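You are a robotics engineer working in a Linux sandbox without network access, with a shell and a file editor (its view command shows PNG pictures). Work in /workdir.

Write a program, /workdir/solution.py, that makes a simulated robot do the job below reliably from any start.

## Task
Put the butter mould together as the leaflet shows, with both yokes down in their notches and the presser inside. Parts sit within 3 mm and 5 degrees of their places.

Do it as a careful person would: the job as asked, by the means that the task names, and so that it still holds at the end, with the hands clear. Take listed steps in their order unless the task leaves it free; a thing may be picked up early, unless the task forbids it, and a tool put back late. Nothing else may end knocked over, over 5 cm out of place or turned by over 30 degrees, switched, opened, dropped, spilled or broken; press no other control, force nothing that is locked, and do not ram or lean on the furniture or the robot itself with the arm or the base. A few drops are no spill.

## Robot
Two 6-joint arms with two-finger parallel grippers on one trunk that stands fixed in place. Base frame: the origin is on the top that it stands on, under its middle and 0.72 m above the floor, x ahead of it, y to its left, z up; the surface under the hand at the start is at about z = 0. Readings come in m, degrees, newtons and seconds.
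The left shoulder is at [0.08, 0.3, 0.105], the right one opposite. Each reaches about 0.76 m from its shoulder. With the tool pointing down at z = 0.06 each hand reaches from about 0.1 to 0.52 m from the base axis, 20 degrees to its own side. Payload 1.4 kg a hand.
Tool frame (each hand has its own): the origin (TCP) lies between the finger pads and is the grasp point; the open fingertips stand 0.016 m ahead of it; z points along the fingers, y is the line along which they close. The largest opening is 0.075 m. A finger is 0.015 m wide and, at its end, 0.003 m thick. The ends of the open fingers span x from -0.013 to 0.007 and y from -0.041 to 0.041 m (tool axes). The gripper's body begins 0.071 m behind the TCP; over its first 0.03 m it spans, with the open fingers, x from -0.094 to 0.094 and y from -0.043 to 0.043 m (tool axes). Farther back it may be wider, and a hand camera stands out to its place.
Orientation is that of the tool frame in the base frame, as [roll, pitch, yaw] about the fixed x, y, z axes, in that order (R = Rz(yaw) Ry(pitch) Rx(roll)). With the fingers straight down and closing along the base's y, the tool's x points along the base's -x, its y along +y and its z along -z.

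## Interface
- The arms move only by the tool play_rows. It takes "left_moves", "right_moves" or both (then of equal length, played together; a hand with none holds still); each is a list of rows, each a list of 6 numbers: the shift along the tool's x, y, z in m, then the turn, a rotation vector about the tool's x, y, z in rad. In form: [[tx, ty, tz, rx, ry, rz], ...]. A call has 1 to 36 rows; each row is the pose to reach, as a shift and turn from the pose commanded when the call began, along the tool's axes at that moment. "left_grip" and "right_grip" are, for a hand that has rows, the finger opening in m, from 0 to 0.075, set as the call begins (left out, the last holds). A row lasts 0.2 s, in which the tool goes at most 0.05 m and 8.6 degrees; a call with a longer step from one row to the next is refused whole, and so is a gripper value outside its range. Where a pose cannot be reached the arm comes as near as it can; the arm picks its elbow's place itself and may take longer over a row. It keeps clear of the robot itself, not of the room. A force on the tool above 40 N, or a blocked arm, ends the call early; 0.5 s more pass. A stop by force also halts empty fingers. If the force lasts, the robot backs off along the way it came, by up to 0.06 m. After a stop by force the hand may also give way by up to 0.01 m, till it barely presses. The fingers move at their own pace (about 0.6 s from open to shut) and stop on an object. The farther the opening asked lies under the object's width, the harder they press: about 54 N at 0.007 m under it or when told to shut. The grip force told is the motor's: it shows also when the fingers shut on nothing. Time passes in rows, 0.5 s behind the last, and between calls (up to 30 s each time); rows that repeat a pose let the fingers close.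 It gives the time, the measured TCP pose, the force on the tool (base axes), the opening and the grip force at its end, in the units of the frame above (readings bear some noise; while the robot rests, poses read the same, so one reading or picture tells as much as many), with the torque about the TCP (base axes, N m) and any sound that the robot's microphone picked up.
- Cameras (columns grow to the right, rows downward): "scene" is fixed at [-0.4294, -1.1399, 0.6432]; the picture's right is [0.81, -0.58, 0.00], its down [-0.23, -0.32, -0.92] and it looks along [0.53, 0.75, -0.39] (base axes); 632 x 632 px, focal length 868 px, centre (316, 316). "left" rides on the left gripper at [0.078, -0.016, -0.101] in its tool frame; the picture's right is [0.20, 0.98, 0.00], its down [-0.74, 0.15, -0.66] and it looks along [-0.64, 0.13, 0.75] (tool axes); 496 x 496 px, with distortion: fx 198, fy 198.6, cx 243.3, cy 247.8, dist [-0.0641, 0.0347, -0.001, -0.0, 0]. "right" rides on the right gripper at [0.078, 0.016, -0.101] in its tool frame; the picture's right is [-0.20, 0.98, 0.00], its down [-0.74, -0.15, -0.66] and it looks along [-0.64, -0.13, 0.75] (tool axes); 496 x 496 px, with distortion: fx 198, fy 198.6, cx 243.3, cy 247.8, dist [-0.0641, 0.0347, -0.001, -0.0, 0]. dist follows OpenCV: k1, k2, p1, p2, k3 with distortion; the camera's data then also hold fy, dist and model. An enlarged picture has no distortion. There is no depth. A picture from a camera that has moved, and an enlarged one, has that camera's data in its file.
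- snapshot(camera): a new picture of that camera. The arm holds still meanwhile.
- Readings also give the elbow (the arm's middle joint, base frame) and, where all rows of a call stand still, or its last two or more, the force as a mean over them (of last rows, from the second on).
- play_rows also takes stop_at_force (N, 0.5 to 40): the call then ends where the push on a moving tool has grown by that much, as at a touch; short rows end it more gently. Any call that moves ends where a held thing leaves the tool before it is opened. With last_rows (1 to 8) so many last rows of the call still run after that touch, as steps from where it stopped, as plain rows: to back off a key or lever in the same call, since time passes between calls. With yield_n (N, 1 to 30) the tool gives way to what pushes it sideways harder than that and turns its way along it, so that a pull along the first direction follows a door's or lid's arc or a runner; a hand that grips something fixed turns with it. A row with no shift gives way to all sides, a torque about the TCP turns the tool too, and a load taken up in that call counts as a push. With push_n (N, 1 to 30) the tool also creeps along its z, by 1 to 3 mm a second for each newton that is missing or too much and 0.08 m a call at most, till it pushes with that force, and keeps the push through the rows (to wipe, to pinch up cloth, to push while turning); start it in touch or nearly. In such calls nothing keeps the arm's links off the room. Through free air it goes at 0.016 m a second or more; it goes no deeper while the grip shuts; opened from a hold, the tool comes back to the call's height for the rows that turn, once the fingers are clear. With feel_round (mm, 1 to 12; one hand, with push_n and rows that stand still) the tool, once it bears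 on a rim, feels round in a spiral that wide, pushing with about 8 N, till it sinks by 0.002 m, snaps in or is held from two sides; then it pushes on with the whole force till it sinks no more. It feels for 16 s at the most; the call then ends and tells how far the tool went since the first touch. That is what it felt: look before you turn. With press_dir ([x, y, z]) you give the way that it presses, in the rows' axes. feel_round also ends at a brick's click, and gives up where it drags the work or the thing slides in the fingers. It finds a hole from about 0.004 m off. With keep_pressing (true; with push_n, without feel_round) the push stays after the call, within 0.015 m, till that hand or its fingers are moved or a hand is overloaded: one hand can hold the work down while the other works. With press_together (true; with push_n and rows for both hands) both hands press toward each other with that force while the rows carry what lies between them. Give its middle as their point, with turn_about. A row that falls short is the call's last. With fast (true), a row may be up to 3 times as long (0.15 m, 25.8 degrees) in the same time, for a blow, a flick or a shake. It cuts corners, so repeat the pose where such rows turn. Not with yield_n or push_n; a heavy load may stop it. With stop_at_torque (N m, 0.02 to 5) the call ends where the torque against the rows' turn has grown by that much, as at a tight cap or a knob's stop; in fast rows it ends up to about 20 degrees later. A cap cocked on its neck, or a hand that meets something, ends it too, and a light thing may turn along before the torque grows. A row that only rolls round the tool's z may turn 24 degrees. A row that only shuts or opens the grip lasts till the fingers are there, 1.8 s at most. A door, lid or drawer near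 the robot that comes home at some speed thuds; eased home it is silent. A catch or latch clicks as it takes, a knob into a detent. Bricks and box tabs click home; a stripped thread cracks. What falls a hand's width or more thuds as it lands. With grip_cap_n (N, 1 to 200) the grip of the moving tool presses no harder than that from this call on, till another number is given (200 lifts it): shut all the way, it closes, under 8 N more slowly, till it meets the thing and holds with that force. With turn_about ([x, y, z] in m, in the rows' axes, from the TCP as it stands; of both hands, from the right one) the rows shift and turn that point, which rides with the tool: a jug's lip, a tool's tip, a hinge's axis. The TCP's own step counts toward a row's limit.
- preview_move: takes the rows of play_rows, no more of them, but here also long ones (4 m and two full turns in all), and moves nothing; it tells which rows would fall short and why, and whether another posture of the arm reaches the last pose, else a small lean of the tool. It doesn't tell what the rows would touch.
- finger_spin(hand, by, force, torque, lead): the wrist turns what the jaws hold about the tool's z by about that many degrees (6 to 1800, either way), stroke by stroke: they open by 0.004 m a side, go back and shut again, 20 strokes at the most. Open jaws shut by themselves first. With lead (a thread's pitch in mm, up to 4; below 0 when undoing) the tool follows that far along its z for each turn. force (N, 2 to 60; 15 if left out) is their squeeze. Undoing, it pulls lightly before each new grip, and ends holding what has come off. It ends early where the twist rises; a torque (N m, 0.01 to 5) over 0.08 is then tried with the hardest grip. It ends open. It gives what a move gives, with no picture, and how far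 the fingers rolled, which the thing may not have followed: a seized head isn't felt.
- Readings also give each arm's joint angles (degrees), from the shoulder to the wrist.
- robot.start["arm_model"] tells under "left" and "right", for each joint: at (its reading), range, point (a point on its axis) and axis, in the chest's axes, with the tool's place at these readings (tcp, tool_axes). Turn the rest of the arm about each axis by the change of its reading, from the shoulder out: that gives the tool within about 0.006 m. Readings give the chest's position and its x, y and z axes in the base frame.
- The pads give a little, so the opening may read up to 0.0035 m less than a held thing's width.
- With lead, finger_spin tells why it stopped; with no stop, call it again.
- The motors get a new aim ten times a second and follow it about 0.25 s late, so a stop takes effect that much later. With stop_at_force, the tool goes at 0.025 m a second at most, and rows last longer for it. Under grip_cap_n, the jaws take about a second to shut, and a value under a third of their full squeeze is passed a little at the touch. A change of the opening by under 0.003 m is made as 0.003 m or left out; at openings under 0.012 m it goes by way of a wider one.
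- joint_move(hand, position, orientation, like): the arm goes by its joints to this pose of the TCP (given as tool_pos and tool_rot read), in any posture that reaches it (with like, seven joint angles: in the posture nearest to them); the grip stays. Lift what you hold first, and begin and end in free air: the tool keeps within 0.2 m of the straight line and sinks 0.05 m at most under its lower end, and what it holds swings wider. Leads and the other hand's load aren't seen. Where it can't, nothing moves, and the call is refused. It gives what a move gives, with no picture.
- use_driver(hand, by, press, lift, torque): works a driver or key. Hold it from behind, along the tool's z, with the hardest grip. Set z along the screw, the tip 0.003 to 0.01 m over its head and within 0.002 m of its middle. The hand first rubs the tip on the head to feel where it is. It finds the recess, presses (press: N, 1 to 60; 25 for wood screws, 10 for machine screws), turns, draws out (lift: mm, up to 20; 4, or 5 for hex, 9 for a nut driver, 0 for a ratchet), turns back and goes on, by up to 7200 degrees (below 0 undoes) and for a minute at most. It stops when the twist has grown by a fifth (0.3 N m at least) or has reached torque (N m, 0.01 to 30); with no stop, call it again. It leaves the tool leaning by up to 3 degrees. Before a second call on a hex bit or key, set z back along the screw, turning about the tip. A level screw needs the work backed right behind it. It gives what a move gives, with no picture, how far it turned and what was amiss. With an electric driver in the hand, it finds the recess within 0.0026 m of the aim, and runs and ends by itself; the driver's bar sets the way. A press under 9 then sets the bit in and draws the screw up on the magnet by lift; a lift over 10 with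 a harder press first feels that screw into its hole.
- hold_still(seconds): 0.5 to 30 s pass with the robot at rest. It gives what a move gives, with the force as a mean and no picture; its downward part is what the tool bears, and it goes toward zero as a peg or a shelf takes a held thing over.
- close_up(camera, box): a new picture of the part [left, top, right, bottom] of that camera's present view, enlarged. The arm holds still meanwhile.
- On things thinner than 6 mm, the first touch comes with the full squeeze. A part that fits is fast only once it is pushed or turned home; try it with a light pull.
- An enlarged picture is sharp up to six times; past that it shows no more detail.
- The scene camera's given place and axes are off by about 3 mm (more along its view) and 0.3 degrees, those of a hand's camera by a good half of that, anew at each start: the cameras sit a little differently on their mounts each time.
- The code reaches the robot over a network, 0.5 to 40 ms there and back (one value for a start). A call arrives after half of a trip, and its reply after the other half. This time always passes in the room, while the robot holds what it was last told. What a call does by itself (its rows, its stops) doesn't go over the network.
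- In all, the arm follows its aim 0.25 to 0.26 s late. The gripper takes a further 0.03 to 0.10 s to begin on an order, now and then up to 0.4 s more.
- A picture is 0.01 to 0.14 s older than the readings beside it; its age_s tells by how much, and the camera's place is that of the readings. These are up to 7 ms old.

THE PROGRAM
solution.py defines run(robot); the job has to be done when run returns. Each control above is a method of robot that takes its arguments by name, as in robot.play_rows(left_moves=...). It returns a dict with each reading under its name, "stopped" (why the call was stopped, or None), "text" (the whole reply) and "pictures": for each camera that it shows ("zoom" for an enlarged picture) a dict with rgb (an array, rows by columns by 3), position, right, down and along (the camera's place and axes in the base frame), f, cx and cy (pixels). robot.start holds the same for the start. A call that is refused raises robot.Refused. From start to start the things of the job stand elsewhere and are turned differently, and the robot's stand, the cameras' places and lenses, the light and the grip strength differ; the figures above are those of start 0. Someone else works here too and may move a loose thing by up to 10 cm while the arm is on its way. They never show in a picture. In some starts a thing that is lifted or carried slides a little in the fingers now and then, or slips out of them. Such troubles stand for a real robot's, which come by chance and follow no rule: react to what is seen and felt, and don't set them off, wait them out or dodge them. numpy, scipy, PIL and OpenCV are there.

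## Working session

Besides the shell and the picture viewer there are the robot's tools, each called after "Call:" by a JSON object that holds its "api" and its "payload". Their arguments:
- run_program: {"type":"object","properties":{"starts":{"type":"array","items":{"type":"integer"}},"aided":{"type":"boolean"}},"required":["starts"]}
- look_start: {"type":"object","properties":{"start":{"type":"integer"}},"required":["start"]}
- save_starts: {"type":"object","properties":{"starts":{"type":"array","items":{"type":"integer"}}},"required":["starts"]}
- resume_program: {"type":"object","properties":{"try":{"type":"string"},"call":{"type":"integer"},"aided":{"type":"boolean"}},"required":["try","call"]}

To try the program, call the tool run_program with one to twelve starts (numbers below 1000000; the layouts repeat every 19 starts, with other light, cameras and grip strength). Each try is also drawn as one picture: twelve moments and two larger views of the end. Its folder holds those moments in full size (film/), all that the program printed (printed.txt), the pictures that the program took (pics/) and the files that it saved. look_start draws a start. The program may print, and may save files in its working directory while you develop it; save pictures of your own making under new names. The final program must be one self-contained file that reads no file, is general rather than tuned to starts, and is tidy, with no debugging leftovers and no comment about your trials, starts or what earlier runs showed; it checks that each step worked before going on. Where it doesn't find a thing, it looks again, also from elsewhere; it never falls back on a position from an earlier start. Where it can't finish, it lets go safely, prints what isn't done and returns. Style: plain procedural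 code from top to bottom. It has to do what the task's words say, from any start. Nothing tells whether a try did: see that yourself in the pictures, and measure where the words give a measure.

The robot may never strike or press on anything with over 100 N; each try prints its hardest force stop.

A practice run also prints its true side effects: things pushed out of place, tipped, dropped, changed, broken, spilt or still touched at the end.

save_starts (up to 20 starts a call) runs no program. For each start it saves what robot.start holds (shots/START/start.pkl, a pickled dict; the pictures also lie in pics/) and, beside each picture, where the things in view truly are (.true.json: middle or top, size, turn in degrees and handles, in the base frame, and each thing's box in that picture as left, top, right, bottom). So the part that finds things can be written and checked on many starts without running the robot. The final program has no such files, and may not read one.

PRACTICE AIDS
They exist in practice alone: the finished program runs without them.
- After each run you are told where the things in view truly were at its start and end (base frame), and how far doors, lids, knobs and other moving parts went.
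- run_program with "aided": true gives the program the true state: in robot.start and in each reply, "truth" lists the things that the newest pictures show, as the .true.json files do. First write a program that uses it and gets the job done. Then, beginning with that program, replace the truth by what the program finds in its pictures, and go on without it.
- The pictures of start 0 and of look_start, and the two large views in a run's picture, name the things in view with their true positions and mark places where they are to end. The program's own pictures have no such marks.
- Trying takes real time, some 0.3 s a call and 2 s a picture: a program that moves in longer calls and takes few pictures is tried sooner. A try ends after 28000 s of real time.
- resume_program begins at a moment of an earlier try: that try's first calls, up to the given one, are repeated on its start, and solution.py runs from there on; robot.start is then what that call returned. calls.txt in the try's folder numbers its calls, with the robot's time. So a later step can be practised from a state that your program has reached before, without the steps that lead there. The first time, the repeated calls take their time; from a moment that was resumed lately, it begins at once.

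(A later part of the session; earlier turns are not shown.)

```bash
cd /workdir; cat src/c_motion.py src/d_plan.py
```

```text
# ------------------------------------------------------------------ motion
# An arm's "q" is what its joints read and its "aim" what they are told. A
# joint only moves once its aim leads it by its friction's worth.

FRICTION = np.array([0.38, 1.4, 0.85, 0.62, 0.75, 0.6]) * DEG
STIFFNESS = np.array([80, 80, 80, 10, 10, 10])


def tool_reading(reply, hand):
    return at(*np.divide(reply[hand + "_tool_pos"], MM)) @ turn(*reply[hand + "_tool_rot"])


def take_readings(arm, reply):
    arm["q"] = joints_for(arm, tool_reading(reply, arm["hand"]))
    arm["width"] = reply[arm["hand"] + "_grip_width"]


def new_arm(start, hand):
    foot = np.array(start["arm_model"][hand]["point"][0]) * [1, 1, 0] + start["chest position"]
    arm = {"hand": hand, "foot": at(*foot / MM), "load": None,
           "lag": {1: FRICTION.copy(), -1: FRICTION.copy()},
           "mount": inv(tool_reading(start, hand)) @ camera_pose(start["pictures"][hand])}
    take_readings(arm, start)
    arm["pictured"] = arm["q"]
    return arm


def anchor(state, arm):
    """Aim the arm at the pose that it has, so that its aim is known."""
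    arm["aim"] = arm["q"].clip(JOINT_LOW, JOINT_HIGH)
    tool = tool_at(arm, arm["aim"])
    angles = Rotation.from_matrix(tool[:3, :3]).as_euler("xyz", degrees=True)
    take_readings(arm, state["robot"].joint_move(hand=arm["hand"], position=tool[:3, 3].tolist(),
                                                 orientation=angles.tolist()))


def stepped(arm, path, pace):
    """A path of joint angles after its first, in steps no longer than this share of a row's limit."""
    steps = []
    for a, b in zip(path[:-1], path[1:]):
        tools = tool_at(arm, np.linspace(a, b, 9))
        twists = 8 * twist_of(inv(tools[:-1]) @ tools[1:])
        rows = max(norm(twists[:, :3], axis=1).max() / 0.047, norm(twists[:, 3:], axis=1).max() / (8 * DEG))
        steps += list(np.linspace(a, b, int(rows / pace) + 2)[1:])
    return np.array(steps)


def holds(arm, name):
    """Whether the fingers stand as far apart as this part is thick."""
    return abs(arm["width"] / MM + 1 - GRIPS[kind_of(name)][0]) < 4


def held_pose(state, arm):
    """Where the part in the hand is, in the robot's frame."""
    return true_tool(state["belief"], arm, arm["q"]) @ state["belief"]["pose"][arm["load"]]


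def play(state, arm, aims, opening=None):
    """Send the aim through these joint angles, a row each."""
    hand = arm["hand"]
    aims = stepped(arm, [arm["aim"], *np.clip(aims, JOINT_LOW, JOINT_HIGH)], 1)
    grip = {} if opening is None else {hand + "_grip": float(opening)}
    for first in range(0, len(aims), 36):
        part = aims[first:first + 36]
        rows = twist_of(inv(tool_at(arm, arm["aim"])) @ tool_at(arm, part))
        reply = state["robot"].play_rows(**{hand + "_moves": rows.tolist()}, **grip)
        arm["aim"] = part[-1]
        take_readings(arm, reply)
        if reply["stopped"] or "short" in reply["text"]:
            anchor(state, arm)
        name = arm["load"]
        if name and not holds(arm, name):
            put(state["belief"], name, levelled(held_pose(state, arm), 0), lying_spread(np.eye(4), 10, 6))
            state["lost"].add(name)
            arm["load"] = None
            raise Setback(f"{name} has left the fingers")
        if reply["stopped"]:
            raise Setback(f"the {hand} arm was stopped: {reply['stopped']}")


def leading(arm, path):
    """The aims that take the joints along a path in spite of their friction."""
    way = (np.diff([arm["q"], *path], axis=0) / (0.04 * DEG)).clip(-1, 1)
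    return path + way * np.where(way > 0, arm["lag"][1], arm["lag"][-1])


def glide(state, arm, path, pace, opening=None):
    """Move through free air along a path of joint angles, and learn how far the joints trail their aim."""
    path = stepped(arm, [arm["q"], *path], pace)
    aims = leading(arm, path)
    play(state, arm, [*aims, aims[-1]], opening)
    stretch = path[-1] - path[max(len(path) - 4, 0)]
    for way, lag in arm["lag"].items():
        moving = (way * stretch > 1.2 * DEG) & (way * (aims[-1] - path[-1]) > 0)
        lag += 0.3 * moving * ((way * (arm["aim"] - arm["q"])).clip(0, 2.2 * FRICTION) - lag)


def settle(state, arm, tool, point, tolerance):
    """Bring the tool to a pose by small moves of the joints that are worth it.

    The tolerance holds for a frame that is fixed to the tool. Gives the error that is left there, in tolerances.
    """
    tolerance = np.array(tolerance) * ([MM] * 3 + [DEG] * 3)
    for moves_left in range(4, -1, -1):
        error = twist_of(inv(true_tool(state["belief"], arm, arm["q"]) @ point) @ tool @ point) / tolerance
        if np.abs(error).max() < 1 or not moves_left:
            break
        slope = jacobian(arm, arm["q"], point) / tolerance[:, None]
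        scatter = (norm(slope, axis=0) * 0.22 * FRICTION) ** 2
        room = JOINT_LOW - arm["q"], JOINT_HIGH - arm["q"]
        options = []
        for moving in itertools.product((0, 1), repeat=6):
            change = (np.linalg.lstsq(slope * moving, error, rcond=None)[0] * moving).clip(*room)
            options.append((norm(slope @ change - error) ** 2 + scatter @ moving, tuple(change)))
        change = np.array(min(options)[1])
        if not change.any():
            break
        aim = leading(arm, [arm["q"] + change])[0]
        play(state, arm, [*np.linspace(arm["aim"], aim, 4)[1:], aim])
    return np.abs(error).max()


def set_fingers(state, arm, opening):
    play(state, arm, [arm["aim"]] * 4, opening)


def relax(state, arm):
    """Take the strain off what the hand holds or touches."""
    play(state, arm, np.linspace(arm["aim"], arm["q"], 4)[1:])


def pressing(arm, q, point):
    """How far the joints have to be led for each newton that a point fixed to the tool presses down."""
    return -(tool_at(arm, q) @ point)[2, :3] @ jacobian(arm, q, point)[:3] / STIFFNESS


def frame_around(state, camera, spot):
    """The part of a camera's picture that shows the surroundings of a spot, or else all of it."""
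    lens, arm = state["lenses"][camera], state["arms"].get(camera)
    size = np.array(lens["rgb"].shape[1::-1])
    if spot is not None:
        pose = true_tool(state["belief"], arm, arm["q"]) @ arm["mount"] if arm else camera_pose(lens)
        x, y, depth = moved(inv(pose), spot[None])[0]
        half = min(0.16 * lens["f"] / max(depth, 0.01), size.min() / 2)
        middle = (np.array([x, y]) * lens["f"] / max(depth, 0.01) + [lens["cx"], lens["cy"]]).clip(half, size - half)
        return [int(v) for v in (*middle - half, *middle + half)]
    return [0, 0, int(size[0]), int(size[1])]


def look(state, camera, spot=None):
    """Take a picture into the belief, allowing for what may have changed since the last one."""
    belief = state["belief"]
    picture = state["robot"].close_up(camera=camera, box=frame_around(state, camera, spot))["pictures"]["zoom"]
    for hand, arm in state["arms"].items():
        kept = np.exp(-0.05 - norm(arm["q"] - arm["pictured"]) / (60 * DEG))
        belief["slack"][hand] *= kept
        fade(belief, (hand, "slack"), kept, SLACK)
        arm["pictured"] = arm["q"]
    for name, pose in belief["pose"].items():
        if belief["on"][name] in HANDS:
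            widen(belief, name, spread(0.2, 0.05, 0.2, 0.05, 0.2, 0.05, inv(pose)))
        elif name in seated(state, "side"):
            widen(belief, name, spread(0, 0, 0, 0.3, 0, 0))
        elif belief["on"][name] is None and name not in FIXED:
            widen(belief, name, lying_spread(pose, 0.3, 0.2))
    view = make_view(belief, camera, picture, state["arms"])
    update(state, view)
    # In the mould the presser's plate lies in shadow, so its knob has to show that it is there.
    if seated(state, "presser") and tone_share(state["belief"], view, "presser", KNOB) > 0.75:
        view["confirms"].add("presser")
    loose = [name for name in THINGS if state["belief"]["on"].get(name) is None]
    state["lost"] = (state["lost"] | view["denies"] & set(loose) - set(FIXED)) - view["confirms"]
    for name in loose:
        if name in state["lost"] and camera in state["trusted"] and relocate(state, view, name):
            state["lost"].remove(name)
    return view


# --------------------------------------------------------------- obstacles

CELL = 0.01
FAR_BENCH = np.arange(0.45, 0.85, CELL), np.arange(-0.85, 0.85, CELL)
CLUTTER_HEIGHT = 0.16
SAFE_HEIGHT = 0.105


def note_bench(state, view):
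    """Note which cells of the bench's far part a view shows bare, and which covered by something unknown."""
    belief = state["belief"]
    pixels = project(view, moved(from_world(belief, view), corners([*FAR_BENCH, [0]])))
    known = cv2.dilate(explained(belief, view).astype(np.uint8), np.ones((9, 9), np.uint8)) > 0
    shown = lookup(view["open"] & ~known, pixels)
    bright, red = lookup(view["tones"], pixels).T
    bare = (np.abs(red) < 0.17) & (bright < 0.3)
    state["bare"] = state["bare"] | shown & bare
    state["covered"] = state["covered"] | shown & ~bare
    blocked = (state["covered"] & ~state["bare"]).reshape(len(FAR_BENCH[0]), -1).astype(np.uint8)
    blocked = cv2.morphologyEx(blocked, cv2.MORPH_OPEN, np.ones((3, 3), np.uint8))
    blocked[-1] = 1
    state["free"] = distance_transform_edt(1 - blocked) * CELL


def obstacles(state, arm, but):
    """Boxes, as pose and half sizes, for the things and the robot's own posts."""
    posts = [(at(z=250), [60, 60, 250]), (arm["foot"] @ at(z=-50), [50, 50, 60])]
    posts += [(other["foot"] @ at(z=150), [75, 75, 260]) for other in state["arms"].values() if other is not arm]
    boxes = [(pose, np.array(half) * MM) for pose, half in posts]
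    for name, pose in standing(state["belief"]).items():
        if name not in but:
            for box in shape_of(name)["hull"]:
                boxes.append((pose @ at(*box.mean(1) / MM), np.ptp(box, axis=1) / 2 + 8 * MM * (name == "leaflet")))
    return boxes


def distances(state, boxes, points):
    """How far points are from the nearest box or unknown thing."""
    flat = points.reshape(-1, 3)
    cells = (flat[:, [1, 0]] - [FAR_BENCH[1][0], FAR_BENCH[0][0]]) / CELL
    aside = lookup(state["free"], cells) + (FAR_BENCH[0][0] - flat[:, 0]).clip(0) - 15 * MM
    nearest = np.hypot(aside.clip(0), (flat[:, 2] - CLUTTER_HEIGHT).clip(0))
    flat = flat.astype(np.float32).T
    for pose, half in boxes:
        local = inv(pose).astype(np.float32)
        beyond = np.abs(local[:3, :3] @ flat + local[:3, 3:]) - half[:, None].astype(np.float32)
        nearest = np.minimum(nearest, norm(beyond.clip(0), axis=0) + beyond.max(0).clip(None, 0))
    return nearest.reshape(points.shape[:-1])


def clearance(state, arm, q, opening, load=None, but=()):
    """At each of these joint readings, the gap between the arm, with any points that it carries, and the room."""
    points, radii = arm_balls(arm, q + state["belief"]["offset"][arm["hand"]], opening)
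    if load is not None:
        points = np.concatenate([points, moved(true_tool(state["belief"], arm, q), load)], -2)
        radii = np.r_[radii, np.zeros(len(load))]
    return (np.minimum(distances(state, obstacles(state, arm, but), points), points[..., 2]) - radii).min(-1)


def load_points(state, arm):
    name = arm["load"]
    return moved(state["belief"]["pose"][name], shape_of(name)["skin"]) if name else None


# ------------------------------------------------------------------ travel

def lifted(arm, q):
    """Joint angles with the tool above its pose at q, nearer to the shoulder or not."""
    tool = tool_at(arm, q)
    inward = (arm["foot"] - tool)[:2, 3]
    shifts = [at(*inward / norm(inward) * back, up) for up in (0, 30, 60, 100, 150) for back in (0, 40, 90) if up >= back / 2]
    options = joints_for(arm, np.array(shifts) @ tool).clip(JOINT_LOW + 2 * DEG, JOINT_HIGH - 2 * DEG)
    return [q, *options[np.isfinite(options).all(1)][1:]]


def lowest(state, arm, q):
    """The height of the lowest point of the hand and of what it holds."""
    points = FINGER if arm["load"] is None else np.vstack([FINGER, load_points(state, arm)])
    return moved(true_tool(state["belief"], arm, q), points)[..., 2].min()


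def route(state, arm, goal, opening):
    """The joint angles through which the arm best gets to a goal: clear of everything, and high if it can."""
    load = load_points(state, arm)

    def gaps(a, b):
        line = np.vstack([a, stepped(arm, [a, b], 0.35)])
        return clearance(state, arm, line, opening, load)

    def leads_out(end, via):
        line = gaps(end, via)
        return line.min() > min(line[0] - 2 * MM, 15 * MM)

    def best_of(paths):
        best, best_worth = None, 0
        for path in paths:
            legs = list(zip(path[:-1], path[1:]))
            too_low = 0.1 * max(SAFE_HEIGHT - min(lowest(state, arm, np.linspace(a, b, 5)) for a, b in legs), 0)
            if min(clearance(state, arm, np.array(path), opening, load).min(), 35 * MM) - too_low > best_worth:
                gap = min(35 * MM, *(gaps(a, b).min() for a, b in legs))
                if gap > 6 * MM and gap - too_low > best_worth:
                    best, best_worth = [*path, goal], gap - too_low
        return best

    starts, ends = ([via for via in lifted(arm, end) if leads_out(end, via)] for end in (arm["q"], goal))
    pairs = sorted(itertools.product(starts, ends), key=lambda pair: norm(pair[0] - arm["q"]) + norm(pair[1] - goal))
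    detours = ((a, ((a + b) / 2 + state["rng"].normal(size=6) * 15 * DEG).clip(JOINT_LOW, JOINT_HIGH), b)
               for a, b in itertools.islice(itertools.cycle(pairs), 300))
    path = best_of(pairs) or best_of(detours)
    if not path:
        raise Setback(f"the {arm['hand']} arm has no clear way")
    return path


# ------------------------------------------------------------------ grasps
# For each kind of part: its thickness between the fingers, the opening that
# the fingers come and go with, and how far they rise from it.

GRIPS = {"side": (12, 30, 60), "end": (10, 28, 60), "yoke": (14, 30, 40), "presser": (26, 46, 52)}


def grasps(kind):
    """Poses of the tool in a part's frame, and what each costs."""
    spins = range(0, 360, 20) if kind == "presser" else (0, 180)
    shifts = {"side": (0, -25, 25), "end": (0, -7, 7), "yoke": (0,), "presser": (0,)}[kind]
    poses, costs = [], []
    for about, shift, tilt in itertools.product(spins, shifts, range(-40, 41, 8)):
        tip = 16 * np.cos(tilt * DEG) + 4 * abs(np.sin(tilt * DEG))
        height = {"side": 52, "end": 54, "yoke": 28 + tip, "presser": 86}[kind]
        poses.append(at(shift, 0, height) @ turn(y=180 + tilt, z=about))
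        costs.append((tilt / 35) ** 2 + 0.5 * (shift != 0))
    return np.array(poses), np.array(costs)


def reach_cost(state, arm, tools, room=3 * DEG):
    """For paths of tool poses: their joint readings and a cost that grows toward the limits of reach."""
    q = motor_joints(state["belief"], arm, tools)
    spare = np.nan_to_num(np.minimum(q - JOINT_LOW, JOINT_HIGH - q), nan=-1).min((-1, -2))
    stretch = np.nan_to_num((55 - q[..., 2].min(-1) / DEG).clip(0) / 15)
    return q, np.where(spare > room, 3 * DEG / spare.clip(DEG) + stretch ** 2, np.inf)


def path_cost(state, arm, tools, opening, but=(), room=3 * DEG):
    """The cost of reach and of narrow gaps for paths of tool poses; infinite where one cannot be taken."""
    q, cost = reach_cost(state, arm, tools, room)
    for i in np.flatnonzero(np.isfinite(cost)):
        gap = clearance(state, arm, q[i], opening, but=but).min()
        cost[i] += 4 * MM / gap if gap > room / DEG * MM / 2 else np.inf
    return cost


def approach(kind, pose):
    """The poses through which a part is taken from a pose, or set down at it, from the top down."""
    return np.array([at(z=GRIPS[kind][2] * share) for share in (1, 0.66, 0.33, 0)]) @ pose[..., None, :, :]


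def taking_cost(state, arm, name, pose, holds):
    """For each grasp, the cost of coming down on a part at this pose."""
    kind = kind_of(name)
    return path_cost(state, arm, approach(kind, pose) @ holds[:, None], GRIPS[kind][1] * MM, [name])


def body_clear(kind, holds):
    """Which grasps keep all of the hand but the fingers off the part itself."""
    balls = LINK_BALLS[3]
    beyond = np.abs(moved(holds, balls[:, :3])[:, :, None] - SHAPES[kind]["hull"].mean(2)) - np.ptp(SHAPES[kind]["hull"], axis=2) / 2
    return (norm(beyond.clip(0), axis=3).min(2) - balls[:, 3]).min(1) > 8 * MM


# -------------------------------------------------------------- ways to fit
# The fits are closer than the arm is exact. So each part comes in askew and
# off to one side, and is then drawn against what it has to lie along. A way has
# a point of the part, the mirrorings that it allows, and that point's steps
# from its place: x, y, z, turns about x, y, z, newtons pressed down, and rows.

EITHER_END = [(1, 1), (-1, 1)]
ANY_CORNER = list(itertools.product(BOTH, BOTH))
WAYS = {
    # A lower corner dips into the groove and is drawn to the groove's wall and end.
    "side": ((92, 6, 0), ANY_CORNER, [
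        (-5, -4, 22, -6, 2.5, 0, 0, 0), (-5, -4, 11, -6, 2.5, 0, 0, 4), (-5, -4, 8, -6, 2.5, 0, 2, 3),
        (-4, 9, 7, -6, 2.5, 0, 2, 6), (-2, 7, 4, -1, 2.5, 0, 1.5, 5), (13, 2, 4, 0, 2, 0, 0.5, 7),
        (11, 1, 2, 0, 0, 0, 2, 4)]),
    # One edge enters its housing askew and is the hinge for the other; the sides give way and close on it.
    "end": ((33.4, -5, 0), EITHER_END, [
        (-4, 5, 88, 0, 0, 45, 0, 0), (-4, 5, 63, 0, 0, 45, 0, 6), (1.5, 5, 63, 0, 0, 45, 0, 3),
        (1.5, 2.5, 63, 0, 0, 30, 0, 4), (1.5, -0.5, 63, 0, 0, 20, 0, 3), (1.5, -3, 63, 0, 0, 3, 0, 6),
        (0, -3, 61, 0, 0, 2, 0, 3), (0, -2, 58, 0, 0, -3, 0, 7), (0, 0, 54, 0, 0, 0, 0, 4)]),
    # One leg hooks behind a side, the other follows, and the bar slides along the sides into the notches.
    "yoke": ((42.5, 0, 0), EITHER_END, [
        (6, -6, 43, 0, 11, 0, 0, 0), (6, -6, 22, 0, 11, 0, 0, 6), (-2.5, -6, 22, 0, 11, 0, 0, 4),
        (-1.5, -6, 18, 0, 0, 0, 0, 5), (0, -6, 8, -6, 0, 0, 2, 6), (0, 6, 6, -6, 0, 0, 2, 8)]),
    # A corner dips into the mould and is drawn into the mould's corner.
    "presser": ((54, 29, 0), ANY_CORNER, [
        (-6, -6, 80, -9, 5, 0, 0, 0), (-6, -6, 61, -9, 5, 0, 1, 6), (3, 3, 60, -9, 5, 0, 1, 4),
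        (2, 2, 54, 0, 0, 0, 1, 6), (0, 0, 44, 0, 0, 0, 0, 3)]),
}


def way_of(kind, mirror, every_row=False):
    """The poses of a part in the frame of its place along its mirrored way, and the forces that press it down."""
    point, _, steps = WAYS[kind]
    sx, sy = mirror
    point = at(*np.multiply(point, (sx, sy, 1)))
    steps = np.array(steps) * (sx, sy, 1, sy, sx, sx * sy, 1, 1)
    if every_row:
        steps = np.vstack([np.linspace(a, b, int(b[7]) + 1)[1:] for a, b in zip(steps[:-1], steps[1:])])
    return np.array([point @ at(*step[:3]) @ turn(*step[3:6]) @ inv(point) for step in steps]), steps[:, 6]


def seated(state, kind):
    return [name for name, on in state["belief"]["on"].items() if on == "base" and kind_of(name) == kind]


def free_seats(state, kind):
    """The places in the base's frame that are still empty for this kind."""
    taken = [state["belief"]["pose"][name] for name in seated(state, kind)]
    return [seat for seat in SEATS[kind] if all(norm((seat - pose)[:2, 3]) > 0.02 for pose in taken)]


def fitting_costs(state, arm, name, holds, room=3 * DEG):
    """The choices of place, way round and mirroring for a part, and the cost of each with each grasp."""
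    kind, base = kind_of(name), state["belief"]["pose"]["base"]
    choices = list(itertools.product(free_seats(state, kind), SAME[kind], WAYS[kind][1]))
    beside = [name] + (["end 1", "end 2"] if kind == "yoke" else [])
    costs = []
    for seat, same, mirror in choices:
        poses = np.concatenate([base @ seat @ way_of(kind, mirror)[0], approach(kind, base @ seat)]) @ same
        costs.append(path_cost(state, arm, poses @ holds[:, None], (GRIPS[kind][0] + 4) * MM, beside, room))
    return choices, np.array(costs)


def resting_spots(state, arm, name):
    """Upright poses on the bench, with room around them, at which a part can wait for a new grasp."""
    spots = corners([np.arange(140, 480, 20), np.arange(-520, 521, 26), np.arange(0, 360, 20)])
    poses = np.array([at(x, y) for x, y, _ in spots]) @ spin(2, spots[:, 2] * DEG)
    box = shape_of(name)["bounds"]
    outline = corners([np.linspace(*box[0], 7), box[1], [0.015]])
    return poses[distances(state, obstacles(state, arm, [name]), moved(poses, outline)).min(1) > 30 * MM]


def best_spot(state, arm, name, holds, costs, onward):
    """Where to stand a part, held in one of these grasps, so that it can be taken anew and fitted.

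    onward gives for each hand the cost of fitting with each of the kind's grasps. Gives cost, grasp's index and pose.
    """
    kind = kind_of(name)
    spots = resting_spots(state, arm, name)
    ends = approach(kind, spots)[:, [0, -1]]
    usual = grasps(kind)[0]

    def cheapest(options):
        options = sorted(options, key=lambda option: option[0])[:14]
        table = np.array([cost + reach_cost(state, who, ends @ hold)[1] for cost, who, hold, _ in options])
        return table.min(0), [options[i] for i in table.argmin(0)]

    down = [(cost, arm, holds[i], i) for i, cost in enumerate(costs) if np.isfinite(cost)]
    up = [(cost, state["arms"][hand], usual[i], i) for hand in onward for i, cost in enumerate(onward[hand]) if np.isfinite(cost)]
    best = np.inf, None, None
    if down and up and len(spots):
        (down_cost, down), (up_cost, up) = cheapest(down), cheapest(up)
        total = down_cost + up_cost + norm((spots - state["belief"]["pose"]["base"])[:, :2, 3], axis=1)
        total += state["setbacks"] * state["rng"].random(len(spots))
        for i in np.argsort(total)[:60]:
            if total[i] < best[0]:
                cost = sum(cost + taking_cost(state, who, name, spots[i], hold[None])[0] for cost, who, hold, _ in (down[i], up[i]))
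                best = min(best, (cost, down[i][3], spots[i]), key=lambda option: option[0])
    return best


def onward_costs(state, name):
    """For each hand, the cost of fitting a part with each of its kind's grasps."""
    holds, costs = grasps(kind_of(name))
    costs = np.where(body_clear(kind_of(name), holds), costs, np.inf)
    return {hand: costs + fitting_costs(state, arm, name, holds)[1].min(0) for hand, arm in state["arms"].items()}


def choose_grasp(state, names):
    """The part, arm and grasp to go on with: one that allows fitting at once, or else standing the part nearer."""
    holds, own = grasps(kind_of(names[0]))
    own = np.where(body_clear(kind_of(names[0]), holds), own, np.inf)
    direct, detours = [], []
    onward = {name: onward_costs(state, name) for name in names}
    taking = {(name, hand): taking_cost(state, arm, name, state["belief"]["pose"][name], holds)
              + [state["tried"].count((name, hand, index)) for index in range(len(holds))]
              for name in names for hand, arm in state["arms"].items()}
    for (name, hand), cost in taking.items():
        cost = cost + onward[name][hand]
        direct.append((cost.min(), name, hand, cost.argmin()))
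    if min(direct)[0] > 6:
        for (name, hand), cost in taking.items():
            cost, index, _ = best_spot(state, state["arms"][hand], name, holds, cost + own, onward[name])
            detours.append((cost + 3, name, hand, index or 0))
    cost, name, hand, index = min(direct + detours)
    if not np.isfinite(cost):
        state["lost"].update(names)
        raise Setback(f"no grasp found for {' or '.join(names)}")
    state["tried"].append((name, hand, index))
    return name, state["arms"][hand], holds[index]
```

```bash
cd /workdir; cat src/e_job.py src/f_steps.py
```

```text
# ------------------------------------------------------------------ survey

SOUGHT = ("base", "side rack", "end rack", "leaflet", "presser", "yoke 1", "yoke 2")
PARKED = 70
STATIONS = ([("scene", 0)] + [(hand, outward) for hand in HANDS for outward in (-50, -15, 25)]
            + [(hand, outward) for hand in HANDS for outward in (-70, -32, 5, 50)])


def raised_joints(arm, outward):
    """The hand high above the bench, swung out to its own side by this many degrees."""
    return np.array([outward * np.sign(arm["foot"][1, 3]), -5, 92, 82, 0, 0]) * DEG


def travel(state, arm, goal, opening=None):
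    if not np.isfinite(goal).all():
        raise Setback(f"the {arm['hand']} arm does not reach")
    path = route(state, arm, goal, max(arm["width"], opening or 0))
    glide(state, arm, path, 0.55 if arm["load"] else 0.8, opening)


def swing(state, arm, outward):
    goal = raised_joints(arm, outward)
    if norm(arm["q"] - goal) < 10 * DEG:
        return
    if state["surveyed"]:
        travel(state, arm, goal)
    else:
        glide(state, arm, [np.r_[arm["q"][0], goal[1:]], goal], 0.8)


def park(state, but=None):
    for hand, arm in state["arms"].items():
        if hand != but:
            swing(state, arm, PARKED)


def forget(state, name):
    for member in [*group_of(state["belief"], name), *IN_RACK.get(name, {})]:
        del state["belief"]["pose"][member], state["belief"]["on"][member]
    state["lost"].add(name)


def survey(state, names):
    """Look over the bench from the scene camera and from both hands, till a hand has seen each of these things."""
    unseen = set(names)
    for count, (camera, outward) in enumerate(STATIONS):
        if not unseen and (state["surveyed"] or count >= 7 and state["trusted"] >= set(HANDS)):
            break
        park(state, camera)
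        if camera in HANDS:
            swing(state, state["arms"][camera], outward)
        view = look(state, camera)
        if camera in HANDS or state["surveyed"]:
            unseen -= view["confirms"]
        if not state["surveyed"]:
            for name in unseen & view["denies"] & (state["lost"] | set(FIXED)):
                forget(state, name)
            if camera in state["trusted"] - {"scene"}:
                note_bench(state, view)
    if unseen:
        raise Setback(f"not found: {', '.join(sorted(unseen))}")
    if not state["trusted"] >= set(HANDS):
        raise Setback("the pictures of a hand's camera could not be matched")
    state["surveyed"] = True


# ------------------------------------------------- taking and setting down

def slide(state, arm, tools, pace=0.15):
    """Move slowly through these poses of the tool, as far as they are in reach."""
    path = motor_joints(state["belief"], arm, np.array(tools))
    glide(state, arm, [arm["q"], *path[np.isfinite(path).all(1)].clip(JOINT_LOW, JOINT_HIGH)], pace)


def rise(state, arm, height):
    tool = true_tool(state["belief"], arm, arm["q"])
    slide(state, arm, [at(z=height * share) @ tool for share in (0.2, 0.4, 0.7, 1)], 0.2)


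def withdraw(state, arm):
    """Take the hand, with what it holds, straight up out of whatever it is in."""
    height = SAFE_HEIGHT - lowest(state, arm, arm["q"])
    if height > 5 * MM:
        relax(state, arm)
        rise(state, arm, height / MM)


def expect(state, arm, names):
    """Look with the hand's camera, if need be also with the scene's, and make sure that these things have not gone."""
    before = standing(state["belief"])
    view = look(state, arm["hand"])
    seen = set(view["confirms"])
    if not seen >= set(names):
        seen |= look(state, "scene", true_tool(state["belief"], arm, arm["q"])[:3, 3])["confirms"]
    now = standing(state["belief"])
    for name in names:
        if name in now and norm((now[name] - before[name])[:3, 3]) > 20 * MM:
            raise Setback(f"{name} has been moved")
        if name not in seen:
            raise Setback(f"{name} is not seen where it should be")
    return view


def check_housings(state, view, name):
    """Make sure that a side has its housings on the face that is believed; if not, turn it round in the belief."""
    turned = copy.deepcopy(state["belief"])
    turned["pose"][name] = turned["pose"][name] @ turn(z=180)
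    as_believed, as_turned = (match(belief, view, [name], state["rng"])[1][name][1] for belief in (state["belief"], turned))
    if as_turned > max(as_believed + 0.06, 0.75):
        put(state["belief"], name, turned["pose"][name], lying_spread(np.eye(4), 2, 1))
        raise Setback(f"{name} faces the other way")


def pick(state, arm, name, hold):
    """Take a part in this grasp and lift it."""
    kind = kind_of(name)
    opening = GRIPS[kind][1] * MM
    upright = inv(hold) @ at(*hold[:3, 3] / MM)

    def tools():
        return approach(kind, state["belief"]["pose"][name]) @ hold

    park(state, arm["hand"])
    travel(state, arm, motor_joints(state["belief"], arm, tools()[0]), opening)
    view = expect(state, arm, [name])
    if kind == "side":
        check_housings(state, view, name)
    settle(state, arm, tools()[0], upright, (2, 2, 6, 1, 2, 1))
    slide(state, arm, tools()[1:])
    if name in look(state, arm["hand"])["denies"]:
        raise Setback(f"{name} is not between the fingers")
    settle(state, arm, tools()[-1], upright, (2, 0.8, 1.5, 0.7, 1.5, 0.7))
    relax(state, arm)
    set_fingers(state, arm, 0)
    if not holds(arm, name):
        set_fingers(state, arm, opening)
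        raise Setback(f"the fingers did not close on {name}")
    pose = inv(true_tool(state["belief"], arm, arm["q"])) @ state["belief"]["pose"][name]
    put(state["belief"], name, pose, spread(1.2, 1.5, 1.5, 0.6, 0.8, 0.6, inv(pose)), arm["hand"])
    arm["load"], arm["tried"] = name, []
    rise(state, arm, 40)
    expect(state, arm, [name])


def take_as_seated(state, name, seat):
    """Believe a part to sit in this place on the base, with the play that it has there."""
    state["seat"][name] = seat
    put(state["belief"], name, seat, spread(0.3, 0.3, 0.2, 2.5 if kind_of(name) == "side" else 0.4, 0.1, 0.2), "base")


def let_go(state, arm, seat=None):
    """Open the hand on a part that stands on the bench or in this place on the base, and rise clear of it."""
    name, belief = arm["load"], state["belief"]
    _, opening, height = GRIPS[kind_of(name)]
    relax(state, arm)
    if seat is None:
        put(belief, name, levelled(held_pose(state, arm), 0), lying_spread(np.eye(4), 3, 3))
    else:
        take_as_seated(state, name, seat)
    arm["load"] = None
    set_fingers(state, arm, opening * MM)
    rise(state, arm, height)
    state["lost"].add(name)
    look(state, arm["hand"])
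    look(state, "scene", standing(state["belief"])[name][:3, 3])


def stand_down(state, arm, onward):
    """Stand the part in the hand upright on the bench, where one of the onward grasps can take it."""
    name = arm["load"]
    spot = best_spot(state, arm, name, inv(state["belief"]["pose"][name])[None], [0], onward)[2]
    if spot is None:
        raise Setback(f"there is no room to set {name} down")

    def tools():
        return approach(kind_of(name), spot) @ inv(state["belief"]["pose"][name])

    travel(state, arm, motor_joints(state["belief"], arm, tools()[1]))
    expect(state, arm, [name])
    slide(state, arm, [tools()[2], at(z=8) @ tools()[3]])
    settle(state, arm, at(z=8) @ tools()[3], state["belief"]["pose"][name], (5, 5, 4, 0.7, 0.7, 4))
    slide(state, arm, [at(z=-6) @ tools()[3]], 0.07)
    let_go(state, arm)


# ----------------------------------------------------------------- fitting

def seat_error(pose, seat):
    """How far a part in the base's frame is from a place: mm at its middle, and degrees."""
    middle = at(z=30)
    error = twist_of(inv(seat @ middle) @ pose @ middle)
    return error[:3] / MM, error[3:] / DEG


def lead_along(state, arm, poses, forces):
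    """Lead the part in the hand through these poses in the robot's frame, pressing it down with these forces."""
    held = state["belief"]["pose"][arm["load"]]
    path = motor_joints(state["belief"], arm, poses @ inv(held))
    if not np.isfinite(path).all():
        raise Setback(f"the {arm['hand']} arm does not reach")
    play(state, arm, leading(arm, path + [force * pressing(arm, q, held) for q, force in zip(path, forces)]))


def look_at_fit(state, arm):
    """Look at the mould after the part in the hand has been pushing against it."""
    belief = state["belief"]
    widen(belief, "base", lying_spread(belief["pose"]["base"], 4, 2))
    for side in seated(state, "side"):
        take_as_seated(state, side, state["seat"][side])
    look(state, arm["hand"])
    look(state, "scene", held_pose(state, arm)[:3, 3])


def leans(state, seat):
    """How many degrees the sides lean outward: the one ahead of a place across the mould, and the one behind it."""
    poses = [inv(seat) @ state["belief"]["pose"][side] for side in seated(state, "side")]
    ahead, behind = sorted(poses, key=lambda pose: -pose[0, 3])
    return ahead[0, 2] / DEG, -behind[0, 2] / DEG


def find_housings(state, arm, seat):
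    """Wag each edge of the end in the hand along its side, midway between the two, till both have closed on it."""
    aside = 0
    for sweep in (3, 3, 4, 4, 5, 5, None):
        look_at_fit(state, arm)
        ahead, behind = leans(state, seat)
        if ahead + behind < 1.3:
            return
        if sweep is None:
            raise Setback(f"{arm['load']} has not found both housings")
        # A side that leans as far as it can is wedged in its groove, and tells nothing of where the middle is.
        aside = np.clip(aside - 0.5 * (ahead * (ahead < 4.3) - behind * (behind < 4.3)), -2.5, 2.5)
        wagging = [at(aside + s * 33.4, 0, 52) @ turn(z=sweep * np.sin(phase)) @ at(-s * 33.4)
                   for s in BOTH for phase in np.linspace(0, 2 * np.pi, 17)[1:]]
        lead_along(state, arm, state["belief"]["pose"]["base"] @ seat @ wagging, np.zeros(len(wagging)))


def press_home(state, arm, floor):
    """Lower the part in the hand straight down from where it is, and rock it gently at the bottom."""
    for _ in range(6):
        top = held_pose(state, arm)[2, 3]
        if top < floor + 8 * MM:
            break
        heights = np.linspace(top, max(top - 20 * MM, floor + 3 * MM), 7)[1:]
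        lead_along(state, arm, np.array([levelled(held_pose(state, arm), z) for z in heights]), np.linspace(0, 1, 6))
        if held_pose(state, arm)[2, 3] > top - 2 * MM:
            break
    pose = held_pose(state, arm)
    rocking = [turn(1.5 * np.sin(a), 1.5 * np.sin(a + 1.6) * (0 < a < 6)) for a in np.linspace(0, 2 * np.pi, 9)]
    lead_along(state, arm, levelled(pose, max(floor, pose[2, 3] - 8 * MM)) @ rocking, np.linspace(3, 8, 9))
    relax(state, arm)


def fit(state, arm, seat, same, mirror):
    """Lead the part in the hand along its way into its place, and make sure that it is down in it."""
    name = arm["load"]
    kind = kind_of(name)
    start = seat @ way_of(kind, mirror)[0][0] @ same
    point = same @ at(*np.multiply(WAYS[kind][0], (*mirror, 1)))
    above = max(SAFE_HEIGHT - start[2, 3] - 10 * MM, 0) / MM

    def hovering(height=0):
        return at(z=height) @ state["belief"]["pose"]["base"] @ start @ inv(state["belief"]["pose"][name])

    travel(state, arm, motor_joints(state["belief"], arm, hovering(above)).clip(JOINT_LOW, JOINT_HIGH))
    if above:
        expect(state, arm, ["base", name])
        slide(state, arm, [hovering(above * share) for share in (0.7, 0.4, 0.2, 0)], 0.2)
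    expect(state, arm, ["base", name])
    look(state, "scene", held_pose(state, arm)[:3, 3])
    for _ in range(3):
        before = arm["q"]
        error = settle(state, arm, hovering(), state["belief"]["pose"][name] @ point, (1.5, 1, 3, 1, 0.7, 0.4))
        if norm(arm["q"] - before) < 1.5 * DEG:
            break
        expect(state, arm, ["base", name])
    if error > 3:
        raise Setback(f"{name} could not be lined up")
    poses, forces = way_of(kind, mirror, True)
    lead_along(state, arm, state["belief"]["pose"]["base"] @ seat @ poses @ same, forces)
    if kind == "end":
        find_housings(state, arm, seat @ same)
    press_home(state, arm, seat[2, 3])
    look_at_fit(state, arm)
    shift, lean = seat_error(inv(state["belief"]["pose"]["base"]) @ held_pose(state, arm), seat @ same)
    if "base" in state["lost"] or norm(shift[:2]) > 5 or abs(shift[2]) > 5 or abs(lean[1]) > 3:
        raise Setback(f"{name} did not go home")


def deliver(state, arm):
    """Put the part in the hand into its place, or else stand it down for a better grasp."""
    name = arm["load"]
    if len(arm["tried"]) < 4:
        choices, costs = fitting_costs(state, arm, name, inv(state["belief"]["pose"][name])[None], 1 * DEG)
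        costs = costs[:, 0] + [2 * arm["tried"].count(index) for index in range(len(choices))]
        if kind_of(name) == "yoke":
            # The first leg draws its side upright; the second needs its side to be so already.
            costs += [0.4 * max(leans(state, seat)[mirror[0] > 0], 0) for seat, _, mirror in choices]
        if np.isfinite(costs.min()):
            arm["tried"].append(costs.argmin())
            seat, same, mirror = choices[costs.argmin()]
            fit(state, arm, seat, same, mirror)
            let_go(state, arm, seat @ same)
            return
    stand_down(state, arm, onward_costs(state, name))


# ----------------------------------------------------------------- the job

def missing(state):
    """The parts that are not in their places, in the leaflet's order."""
    return [name for kind in SEATS for name in THINGS if kind_of(name) == kind and name not in seated(state, kind)]


def check_seated(state, name):
    """Look for a part that was not seen after it was let go; if no view shows it in its place, take it to be loose."""
    try:
        survey(state, {name})
    except Setback:
        put(state["belief"], name, standing(state["belief"])[name], spread(2, 2, 5, 2, 2, 2))
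        raise


def go_on(state):
    """Take the next step from how things stand. True when there is none left."""
    for arm in state["arms"].values():
        withdraw(state, arm)
    if not state["surveyed"]:
        survey(state, SOUGHT)
    names = missing(state)
    names = [name for name in names if kind_of(name) == kind_of(names[0])]
    busy = [arm for arm in state["arms"].values() if arm["load"]]
    unseen = [name for kind in SEATS for name in seated(state, kind) if name in state["lost"]]
    if "base" in state["lost"] or names and not busy and state["lost"] >= set(names):
        survey(state, state["lost"] & {"base", *names})
    elif unseen:
        check_seated(state, unseen[0])
    elif busy and busy[0]["load"] in names:
        deliver(state, busy[0])
    elif busy:
        stand_down(state, busy[0], onward_costs(state, busy[0]["load"]))
    elif names:
        name, arm, hold = choose_grasp(state, [name for name in names if name not in state["lost"]])
        pick(state, arm, name, hold)
    else:
        park(state)
        look(state, "scene", state["belief"]["pose"]["base"][:3, 3])
        return not missing(state) and "base" not in state["lost"]
    return False


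def new_state(robot):
    arms = {hand: new_arm(robot.start, hand) for hand in HANDS}
    state = {"robot": robot, "arms": arms, "belief": new_belief(arms), "rng": np.random.default_rng(0),
             "lenses": robot.start["pictures"], "bare": False, "covered": False, "surveyed": False,
             "lost": set(SOUGHT), "trusted": {"scene"}, "seat": {}, "tried": [], "setbacks": 0}
    for arm in arms.values():
        anchor(state, arm)
    return state


def work(state):
    """Go on step by step, till all is done or setbacks keep coming without any gain."""
    fewest = len(THINGS)
    for _ in range(90):
        try:
            if go_on(state):
                return True
        except (Setback, state["robot"].Refused) as trouble:
            print(f"Setback: {trouble}")
            state["setbacks"] += 1
        if len(missing(state)) < fewest:
            fewest, state["setbacks"] = len(missing(state)), 0
        if state["setbacks"] > 7:
            break
    return False


def put_away(state, arm):
    """Stand what the hand holds on the bench; failing that, lower it where it is till it touches, and let go."""
    try:
        withdraw(state, arm)
        stand_down(state, arm, {arm["hand"]: grasps(kind_of(arm["load"]))[1]})
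    except (Setback, state["robot"].Refused):
        if arm["load"]:
            press_home(state, arm, 0)
            let_go(state, arm)


def give_up(state):
    """Leave the bench safely, with empty hands."""
    for arm in state["arms"].values():
        try:
            if arm["load"]:
                put_away(state, arm)
            withdraw(state, arm)
            swing(state, arm, PARKED)
        except (Setback, state["robot"].Refused) as trouble:
            print(f"Setback: {trouble}")


def run(robot):
    state = new_state(robot)
    if work(state):
        print("The mould is put together.")
    else:
        give_up(state)
        print("Not done:", ", ".join(missing(state)) or "the last check of the mould")
```

```bash
cd /workdir; cat dev/debug.py dev/x_dropstop.py dev/x_deep.py dev/lib.py dev/lg.sh dev/build.sh dev/ed.py dev/m.py
```

```text
# ===== development patch =====
import time as _time, pickle as _pickle, builtins as _b
np.set_printoptions(precision=1, suppress=True, linewidth=200)
exec(open('/workdir/dev/overlay.py').read())
_n = [0]; _calls = [0]
def log(*a):
    with open('log.txt', 'a') as f: _b.print(*a, file=f)
def print(*a):
    _b.print('[%d]' % _calls[0], *a); log('>>>', '[%d]' % _calls[0], *a)
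class _Counted:
    def __init__(s, r): s.r = r; s.start = r.start; s.Refused = r.Refused; s.truth = None; s.places = {}
    def __getattr__(s, k):
        f = getattr(s.r, k)
        def g(**kw):
            _calls[0] += 1; r = f(**kw); s.reply = r
            if r.get('truth'): s.truth = r['truth']
            odd = [l[:160] for l in r['text'].split('\n') if 'short' in l or 'thud' in l or 'sound' in l.lower()]
            if r.get('stopped') or odd: print('  !!', k, r.get('stopped'), odd[:2])
            return r
        return g
_new_state = new_state
def new_state(robot): return _new_state(_Counted(robot))
_update = update
def update(state, view):
    _pickle.dump(({k: v for k, v in state.items() if k in ('belief', 'rng', 'surveyed', 'arms', 'lost', 'trusted')}, view['camera'], _calls[0], state['robot'].truth), open('u%03d.pkl' % (_n[0] + 1), 'wb'))
    return _update(state, view)
_KIND = (('base', 'base'), ('side', 'side'), (' end', 'end'), ('yoke', 'yoke'), ('press', 'presser'))
def truth_errors(state):
    b = state['belief']; P = standing(b); out = []; E = []
    for a in state['arms'].values():
        if a['load']: P[a['load']] = held_pose(state, a)
    for t in state['robot'].truth or []:
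        k = [k for key, k in _KIND if key in t['name']]
        if not k: continue
        c = [(moved(T, shape_of(n)['bounds'].mean(1)[None])[0] - t['centre'], n) for n, T in P.items() if kind_of(n) == k[0]]
        if c:
            e, n = min(c, key=lambda x: norm(x[0])); E.append((n, e, np.array(t['centre']), t['tilt']))
    E = [x for x in E if x[0] not in state['lost']]
    if not E: return ''
    near = [e for n, e, c, _ in E if n == 'base' and norm(e) < .012] or [np.median([e for n, e, c, _ in E], 0)]
    for n, e, c, tilt in E:
        d = e - near[0] * [1, 1, 0]
        if b['on'][n] in HANDS: d = d @ P[n][:3, :3]
        if norm(d) > (.0025 if b['on'][n] else .009): out.append('%s%s' % (n.replace(' ', ''), (d * 1e3).round().astype(int)))
        if tilt > 1 and b['on'][n] not in HANDS: out.append('%s-tilt%d' % (n.replace(' ', ''), tilt))
    return ' ERR ' + ' '.join(out) if out else ''
_look = look
def look(state, camera, *a):
    t = _time.time(); view = _look(state, camera, *a); _n[0] += 1
    rgb = (view['colours'] - 12).clip(0, 255).astype('u1')
    cv2.imwrite('v%03d.jpg' % _n[0], overlay(state['belief'], view, rgb, 1.6 if rgb.shape[0] < 560 else 1.25))
    log('  look', _n[0], 'c%d' % _calls[0], camera, ' '.join('%s:%d/%.2f' % (k.replace(' ', ''), *v) for k, v in view['seen'].items() if v[0] > 15 and (v[1] < .6 or k == 'base' or state['belief']['on'].get(k) in HANDS)),
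        'LOST %s' % sorted(state['lost']) if state['lost'] else '', truth_errors(state) if state['surveyed'] else '')
    return view
def dump(state, name):
    _pickle.dump({k: v for k, v in state.items() if k != 'robot'}, open(name + '.pkl', 'wb'))
def undump(robot, path):
    state = _pickle.load(open(path, 'rb')); state['robot'] = _Counted(robot)
    state.setdefault('lost', set()); state.setdefault('tried', []); state.setdefault('setbacks', 0)
    for a in state['arms'].values(): a.setdefault('tried', [])
    return state
_seat = [None]
def rep(state, arm, tag):
    if not _seat[0] or not arm['load']: return
    seat, same, (sx, sy) = _seat[0]; p = at(*np.multiply(WAYS[kind_of(arm['load'])][0], (sx, sy, 1)))
    e = twist_of(inv(state['belief']['pose']['base'] @ seat @ p) @ held_pose(state, arm) @ same @ p) * (sx, sy, 1, sy, sx, sx * sy)
    log('     ', tag, e[:3] * 1e3, np.degrees(e[3:]), 'F', state['robot'].reply.get(arm['hand'] + '_wrist_force', ''))
_fit = fit
def fit(state, arm, seat, same, mirror):
    dump(state, 'fit%03d' % _calls[0]); log(' fit', arm['load'], 'call', _calls[0], arm['hand'], mirror, 'hold', inv(state['belief']['pose'][arm['load']])[:3, 3] * 1e3)
    _seat[0] = (seat, same, mirror); b0 = state['belief']['pose']['base']
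    try: _fit(state, arm, seat, same, mirror)
    finally:
        rep(state, arm, 'end')
        e = twist_of(inv(b0) @ state['belief']['pose']['base']); log('  base moved', e[:2] * 1e3, '%.1f' % np.degrees(e[5]), 'q', np.degrees(arm['q']).round())
        _seat[0] = None
_lead_along = lead_along
STEPWISE = False
def lead_along(state, arm, poses, forces):
    k = kind_of(arm['load'])
    if len(poses) == sum(s[7] for s in WAYS[k][2]) and np.ptp(poses[:, 2, 3]) > .005:
        rep(state, arm, 'hover')
        if STEPWISE:
            held = state["belief"]["pose"][arm["load"]]; i = 0
            path = motor_joints(state["belief"], arm, poses @ inv(held))
            aims = leading(arm, path + np.array([force * pressing(arm, q, held) for q, force in zip(path, forces)]))
            for st in WAYS[k][2][1:]:
                play(state, arm, aims[i:i + st[7]]); i += st[7]; rep(state, arm, st[:7])
            return
    _lead_along(state, arm, poses, forces); rep(state, arm, 'led')
def _timed(f):
    def g(*a, **k):
        t = _time.time(); r = f(*a, **k)
        if _time.time() - t > 3: log('  (%s %.1fs)' % (f.__name__, _time.time() - t))
        return r
    return g
choose_grasp = _timed(choose_grasp); route = _timed(route); best_spot = _timed(best_spot); relocate = _timed(relocate)
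_settle = settle
def settle(state, arm, tool, point, tol):
    r = _settle(state, arm, tool, point, tol)
    e = twist_of(inv(true_tool(state["belief"], arm, arm["q"]) @ point) @ tool @ point)
    if r > 1.5: log('  settle', e[:3] * 1e3, np.degrees(e[3:]))
    return r
_go_on = go_on
def go_on(state):
    dump(state, 'st%03d' % _calls[0]); return _go_on(state)
_pick = pick
def pick(state, arm, name, hold):
    log('TAKE', name, arm['hand'], 'call', _calls[0], hold[:3, 3] * 1e3, hold[:3, 2]); return _pick(state, arm, name, hold)
_stand_down = stand_down
def stand_down(state, arm, *a):
    log('STAND', arm['load'], 'call', _calls[0]); return _stand_down(state, arm, *a)
_leans = leans
def leans(state, seat):
    r = _leans(state, seat)
    if _seat[0]: log('      leans %.1f %.1f' % r)
    return r
_update2 = update
def update(state, view):
    before = dict(state['belief']['pose']); _update2(state, view)
    for n, p in before.items():
        d = twist_of(inv(p) @ state['belief']['pose'][n]) * [1e3, 1e3, 1e3, 57, 57, 57]
        if state['surveyed'] and (norm(d[:3]) > (2.8 if state['belief']['on'][n] else 7) or abs(d[4:]).max() > 3): log('   SHIFTED', n, 'held' if state['belief']['on'][n] in HANDS else '', d)
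_search = search
def search(state, view, name, rest):
    before = state['belief']['pose'].get(name); r = _search(state, view, name, rest)
    if state['surveyed'] and r: log('   FOUND', name, twist_of(inv(before) @ state['belief']['pose'][name]) * [1e3, 1e3, 1e3, 57, 57, 57])
    return r


_go_on2 = go_on
def go_on(state):
    try: return _go_on2(state)
    except Setback as e:
        if 'left the fingers' not in str(e): raise
        print('DROP', e); dump(state, 'drop%03d' % _calls[0])
        for h in HANDS: look(state, h)
        park(state); look(state, 'scene')
        for t in state['robot'].truth or []:
            if t['tilt'] > 8: print(t['name'], t['centre'], t['tilt'], t['yaw'])
        return True


_grasps = grasps
def grasps(kind):
    poses, costs = _grasps(kind)
    return (at(z=-20) @ poses if kind == "side" else poses), costs
_play = play
def play(state, arm, aims, opening=None):
    try: _play(state, arm, aims, opening)
    finally:
        if arm['load']:
            r = state['robot'].r.close_up(camera=arm['hand'], box=[0, 0, 495, 495]); t = [t for t in r['truth'] if 'side' in t['name']]
            T = true_tool(state['belief'], arm, arm['q'])[:3, 3]
            if t:
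                t = min(t, key=lambda t: norm(np.array(t['centre'])[:2] - T[:2])); print('t %.1f' % state['robot'].reply.get('t', 0), 'tool', T * 1e3, 'part-tool', (t['centre'] - T) * 1e3, t['tilt'], arm['width'], state['robot'].reply.get(arm['hand'] + '_grasp_force'))
def run(robot):
    state = new_state(robot)
    for i in range(5):
        try: go_on(state)
        except Setback as e: print(e); return
        if seated(state, 'side'): return
import glob,pickle,json,sys,os,time
src=''.join(open(f).read() for f in sorted(glob.glob('/workdir/src/*.py')))
exec(compile(src,'src','exec'))
np.set_printoptions(precision=2,suppress=True,linewidth=200)
def overlay(belief,view,rgb,scale=2,names=None):
    im=cv2.resize(np.ascontiguousarray(rgb[:,:,::-1]),None,fx=scale,fy=scale,interpolation=cv2.INTER_CUBIC)
    m=cv2.resize(view['open'].astype('u1'),None,fx=scale,fy=scale); cv2.drawContours(im,cv2.findContours(m,cv2.RETR_LIST,cv2.CHAIN_APPROX_NONE)[0],-1,(255,80,0),1)
    e=visible_edges(belief,view,names or list(in_camera(belief,view)[0]))
    if len(e['name']):
        px,nr,_=linearise(belief,view,e); off,cl=nearest_ridges(view,e,px,nr,2)
        for u,o,c in zip(px,off,cl): cv2.circle(im,tuple(np.round(((u+.5)*scale-.5)*4).astype(int)),4,(0,255,0) if abs(o)<1 and c>.5 else (0,0,255),-1,cv2.LINE_AA,2)
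    return im
def truth_poses(truth):
    B={}; n={}
    for t in truth:
        c=t['centre']; nm=t['name']; a=t['yaw']
        for key,k,z,da in(('base','base',0,0),('side','side',8,0),(' end','end',8,90),('yoke','yoke',0,90),('press','presser',0,0),('leaf','leaflet',0,0)):
            if key in nm: B.setdefault(k,[]).append(at(c[0]*1e3,c[1]*1e3,z)@turn(z=a+da))
    return B
from PIL import Image
def load_look(run,n,offset=0):
    st,cam,call,truth=pickle.load(open('/workdir/runs/%s/u%03d.pkl'%(run,n),'rb'))
    fs=sorted(glob.glob('/workdir/runs/%s/pics/*_zoom.png'%run))
    f=sorted(fs,key=lambda x:int(os.path.basename(x).split('_')[0]))[n-1]
    pic=json.load(open(f[:-4]+'.json')); pic['rgb']=np.array(Image.open(f).convert('RGB'))
    st.setdefault('lost',set())
    return st,cam,pic,truth
#!/bin/sh
# lg.sh run : condensed log
grep -v " led \| hover " /workdir/runs/$1/log.txt | sed 's/ F .*//; s/ERR *$//' | awk '/^  look/ && !/ERR|LOST|SHIFT/ {next} {print}' | cut -c1-${2:-140}
#!/bin/sh
# usage: build.sh [extra files]  -> solution.py
cd /workdir; cat src/*.py "$@" > solution.py; python3 -m py_compile solution.py && wc -l solution.py
import glob
def sub(a,b):
    fs=[f for f in glob.glob('/workdir/src/*.py') if a in open(f).read()]
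    assert len(fs)==1,(len(fs),a[:80]); s=open(fs[0]).read(); assert s.count(a)==1,(s.count(a),a[:80]); open(fs[0],'w').write(s.replace(a,b))
def redef(name,new):
    import re
    fs=[f for f in glob.glob('/workdir/src/*.py') if ('\ndef %s('%name) in open(f).read()]; assert len(fs)==1,name
    s=open(fs[0]).read(); i=s.index('\ndef %s('%name)+1; m=re.search(r'\n\n\n(?=\S)',s[i:]); j=i+m.start()+1 if m else len(s)
    if not new.strip(): j+=2
    open(fs[0],'w').write(s[:i]+(new.strip('\n')+'\n' if new.strip() else '')+s[j:])
import sys,cv2,numpy as np
# m.py out cols size files...
out,cols,size=sys.argv[1],int(sys.argv[2]),int(sys.argv[3])
ims=[]
for f in sys.argv[4:]:
    im=cv2.imread(f); k=size/max(im.shape[:2]); im=cv2.resize(im,None,fx=k,fy=k,interpolation=cv2.INTER_AREA)
    c=np.zeros((size,size,3),'u1'); c[:im.shape[0],:im.shape[1]]=im[:size,:size]; cv2.putText(c,f.split('/')[-1],(4,16),0,.5,(0,255,255),1); ims.append(c)
while len(ims)%cols: ims.append(ims[0]*0)
cv2.imwrite(out,np.vstack([np.hstack(ims[i:i+cols]) for i in range(0,len(ims),cols)]))
```

```bash
cd /workdir; ls runs | tr '\n' ' '; echo; for r in 020_start21 020_start24 020_start25 019_start15; do echo == $r; tail -n 12 runs/$r/printed.txt; done; cat start0/pics/000_scene.true.json 2>/dev/null | head -c 3000
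```

```text
002_start3 003_start1 004_start1 004_start2 005_start1 005_start11 005_start12 005_start8 006_start1 007_start1 008_start0 008_start1 009_start1 010_start1 011_start2 011_start4 012_start2 013_start2 014_start2 015_start2 016_start2 017_start2 017_start3 017_start5 017_start6 018_start10 018_start11 018_start6 018_start7 018_start8 018_start9 019_start12 019_start13 019_start14 019_start15 019_start16 019_start17 019_start18 019_start19 019_start20 020_start21 020_start22 020_start23 020_start24 020_start25 020_start26 020_start27 020_start28 020_start29 020_start30 020_start31 020_start32 021_start22 021_start24 021_start25 022_start22 022_start24 022_start25 
== 020_start21
[256]   !! play_rows stopped in row 5 (right hand): the held thing left the tool; the commanded pose is now the measured one ['heard: thud']
[257] DROP presser has left the fingers
[261] The mould is put together.
== 020_start24
[217]   !! play_rows stopped in row 7 (left hand): the held thing left the tool; the commanded pose is now the measured one []
[218] DROP yoke 2 has left the fingers
[222] mould yoke [0.284, 0.147, 0.007] 90 -75.0
[222] The mould is put together.
== 020_start25
[33]   !! play_rows stopped in row 8 (right hand): the held thing left the tool; the commanded pose is now the measured one []
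[34] DROP side 2 has left the fingers
[38] The mould is put together.
== 019_start15
[180]   !! play_rows stopped in row 5 (left hand): the held thing left the tool; the commanded pose is now the measured one ['heard: thud']
[181] Setback: yoke 2 has left the fingers
[240] Setback: not found: yoke 2
[244] Setback: yoke 1 is not seen where it should be
[279] Setback: not found: yoke 2
[312] Setback: not found: yoke 2
[319] Setback: yoke 1 is not between the fingers
[330] Setback: yoke 2 has been moved
[336] Setback: yoke 2 is not seen where it should be
[339] Not done: yoke 1, yoke 2, presser
```

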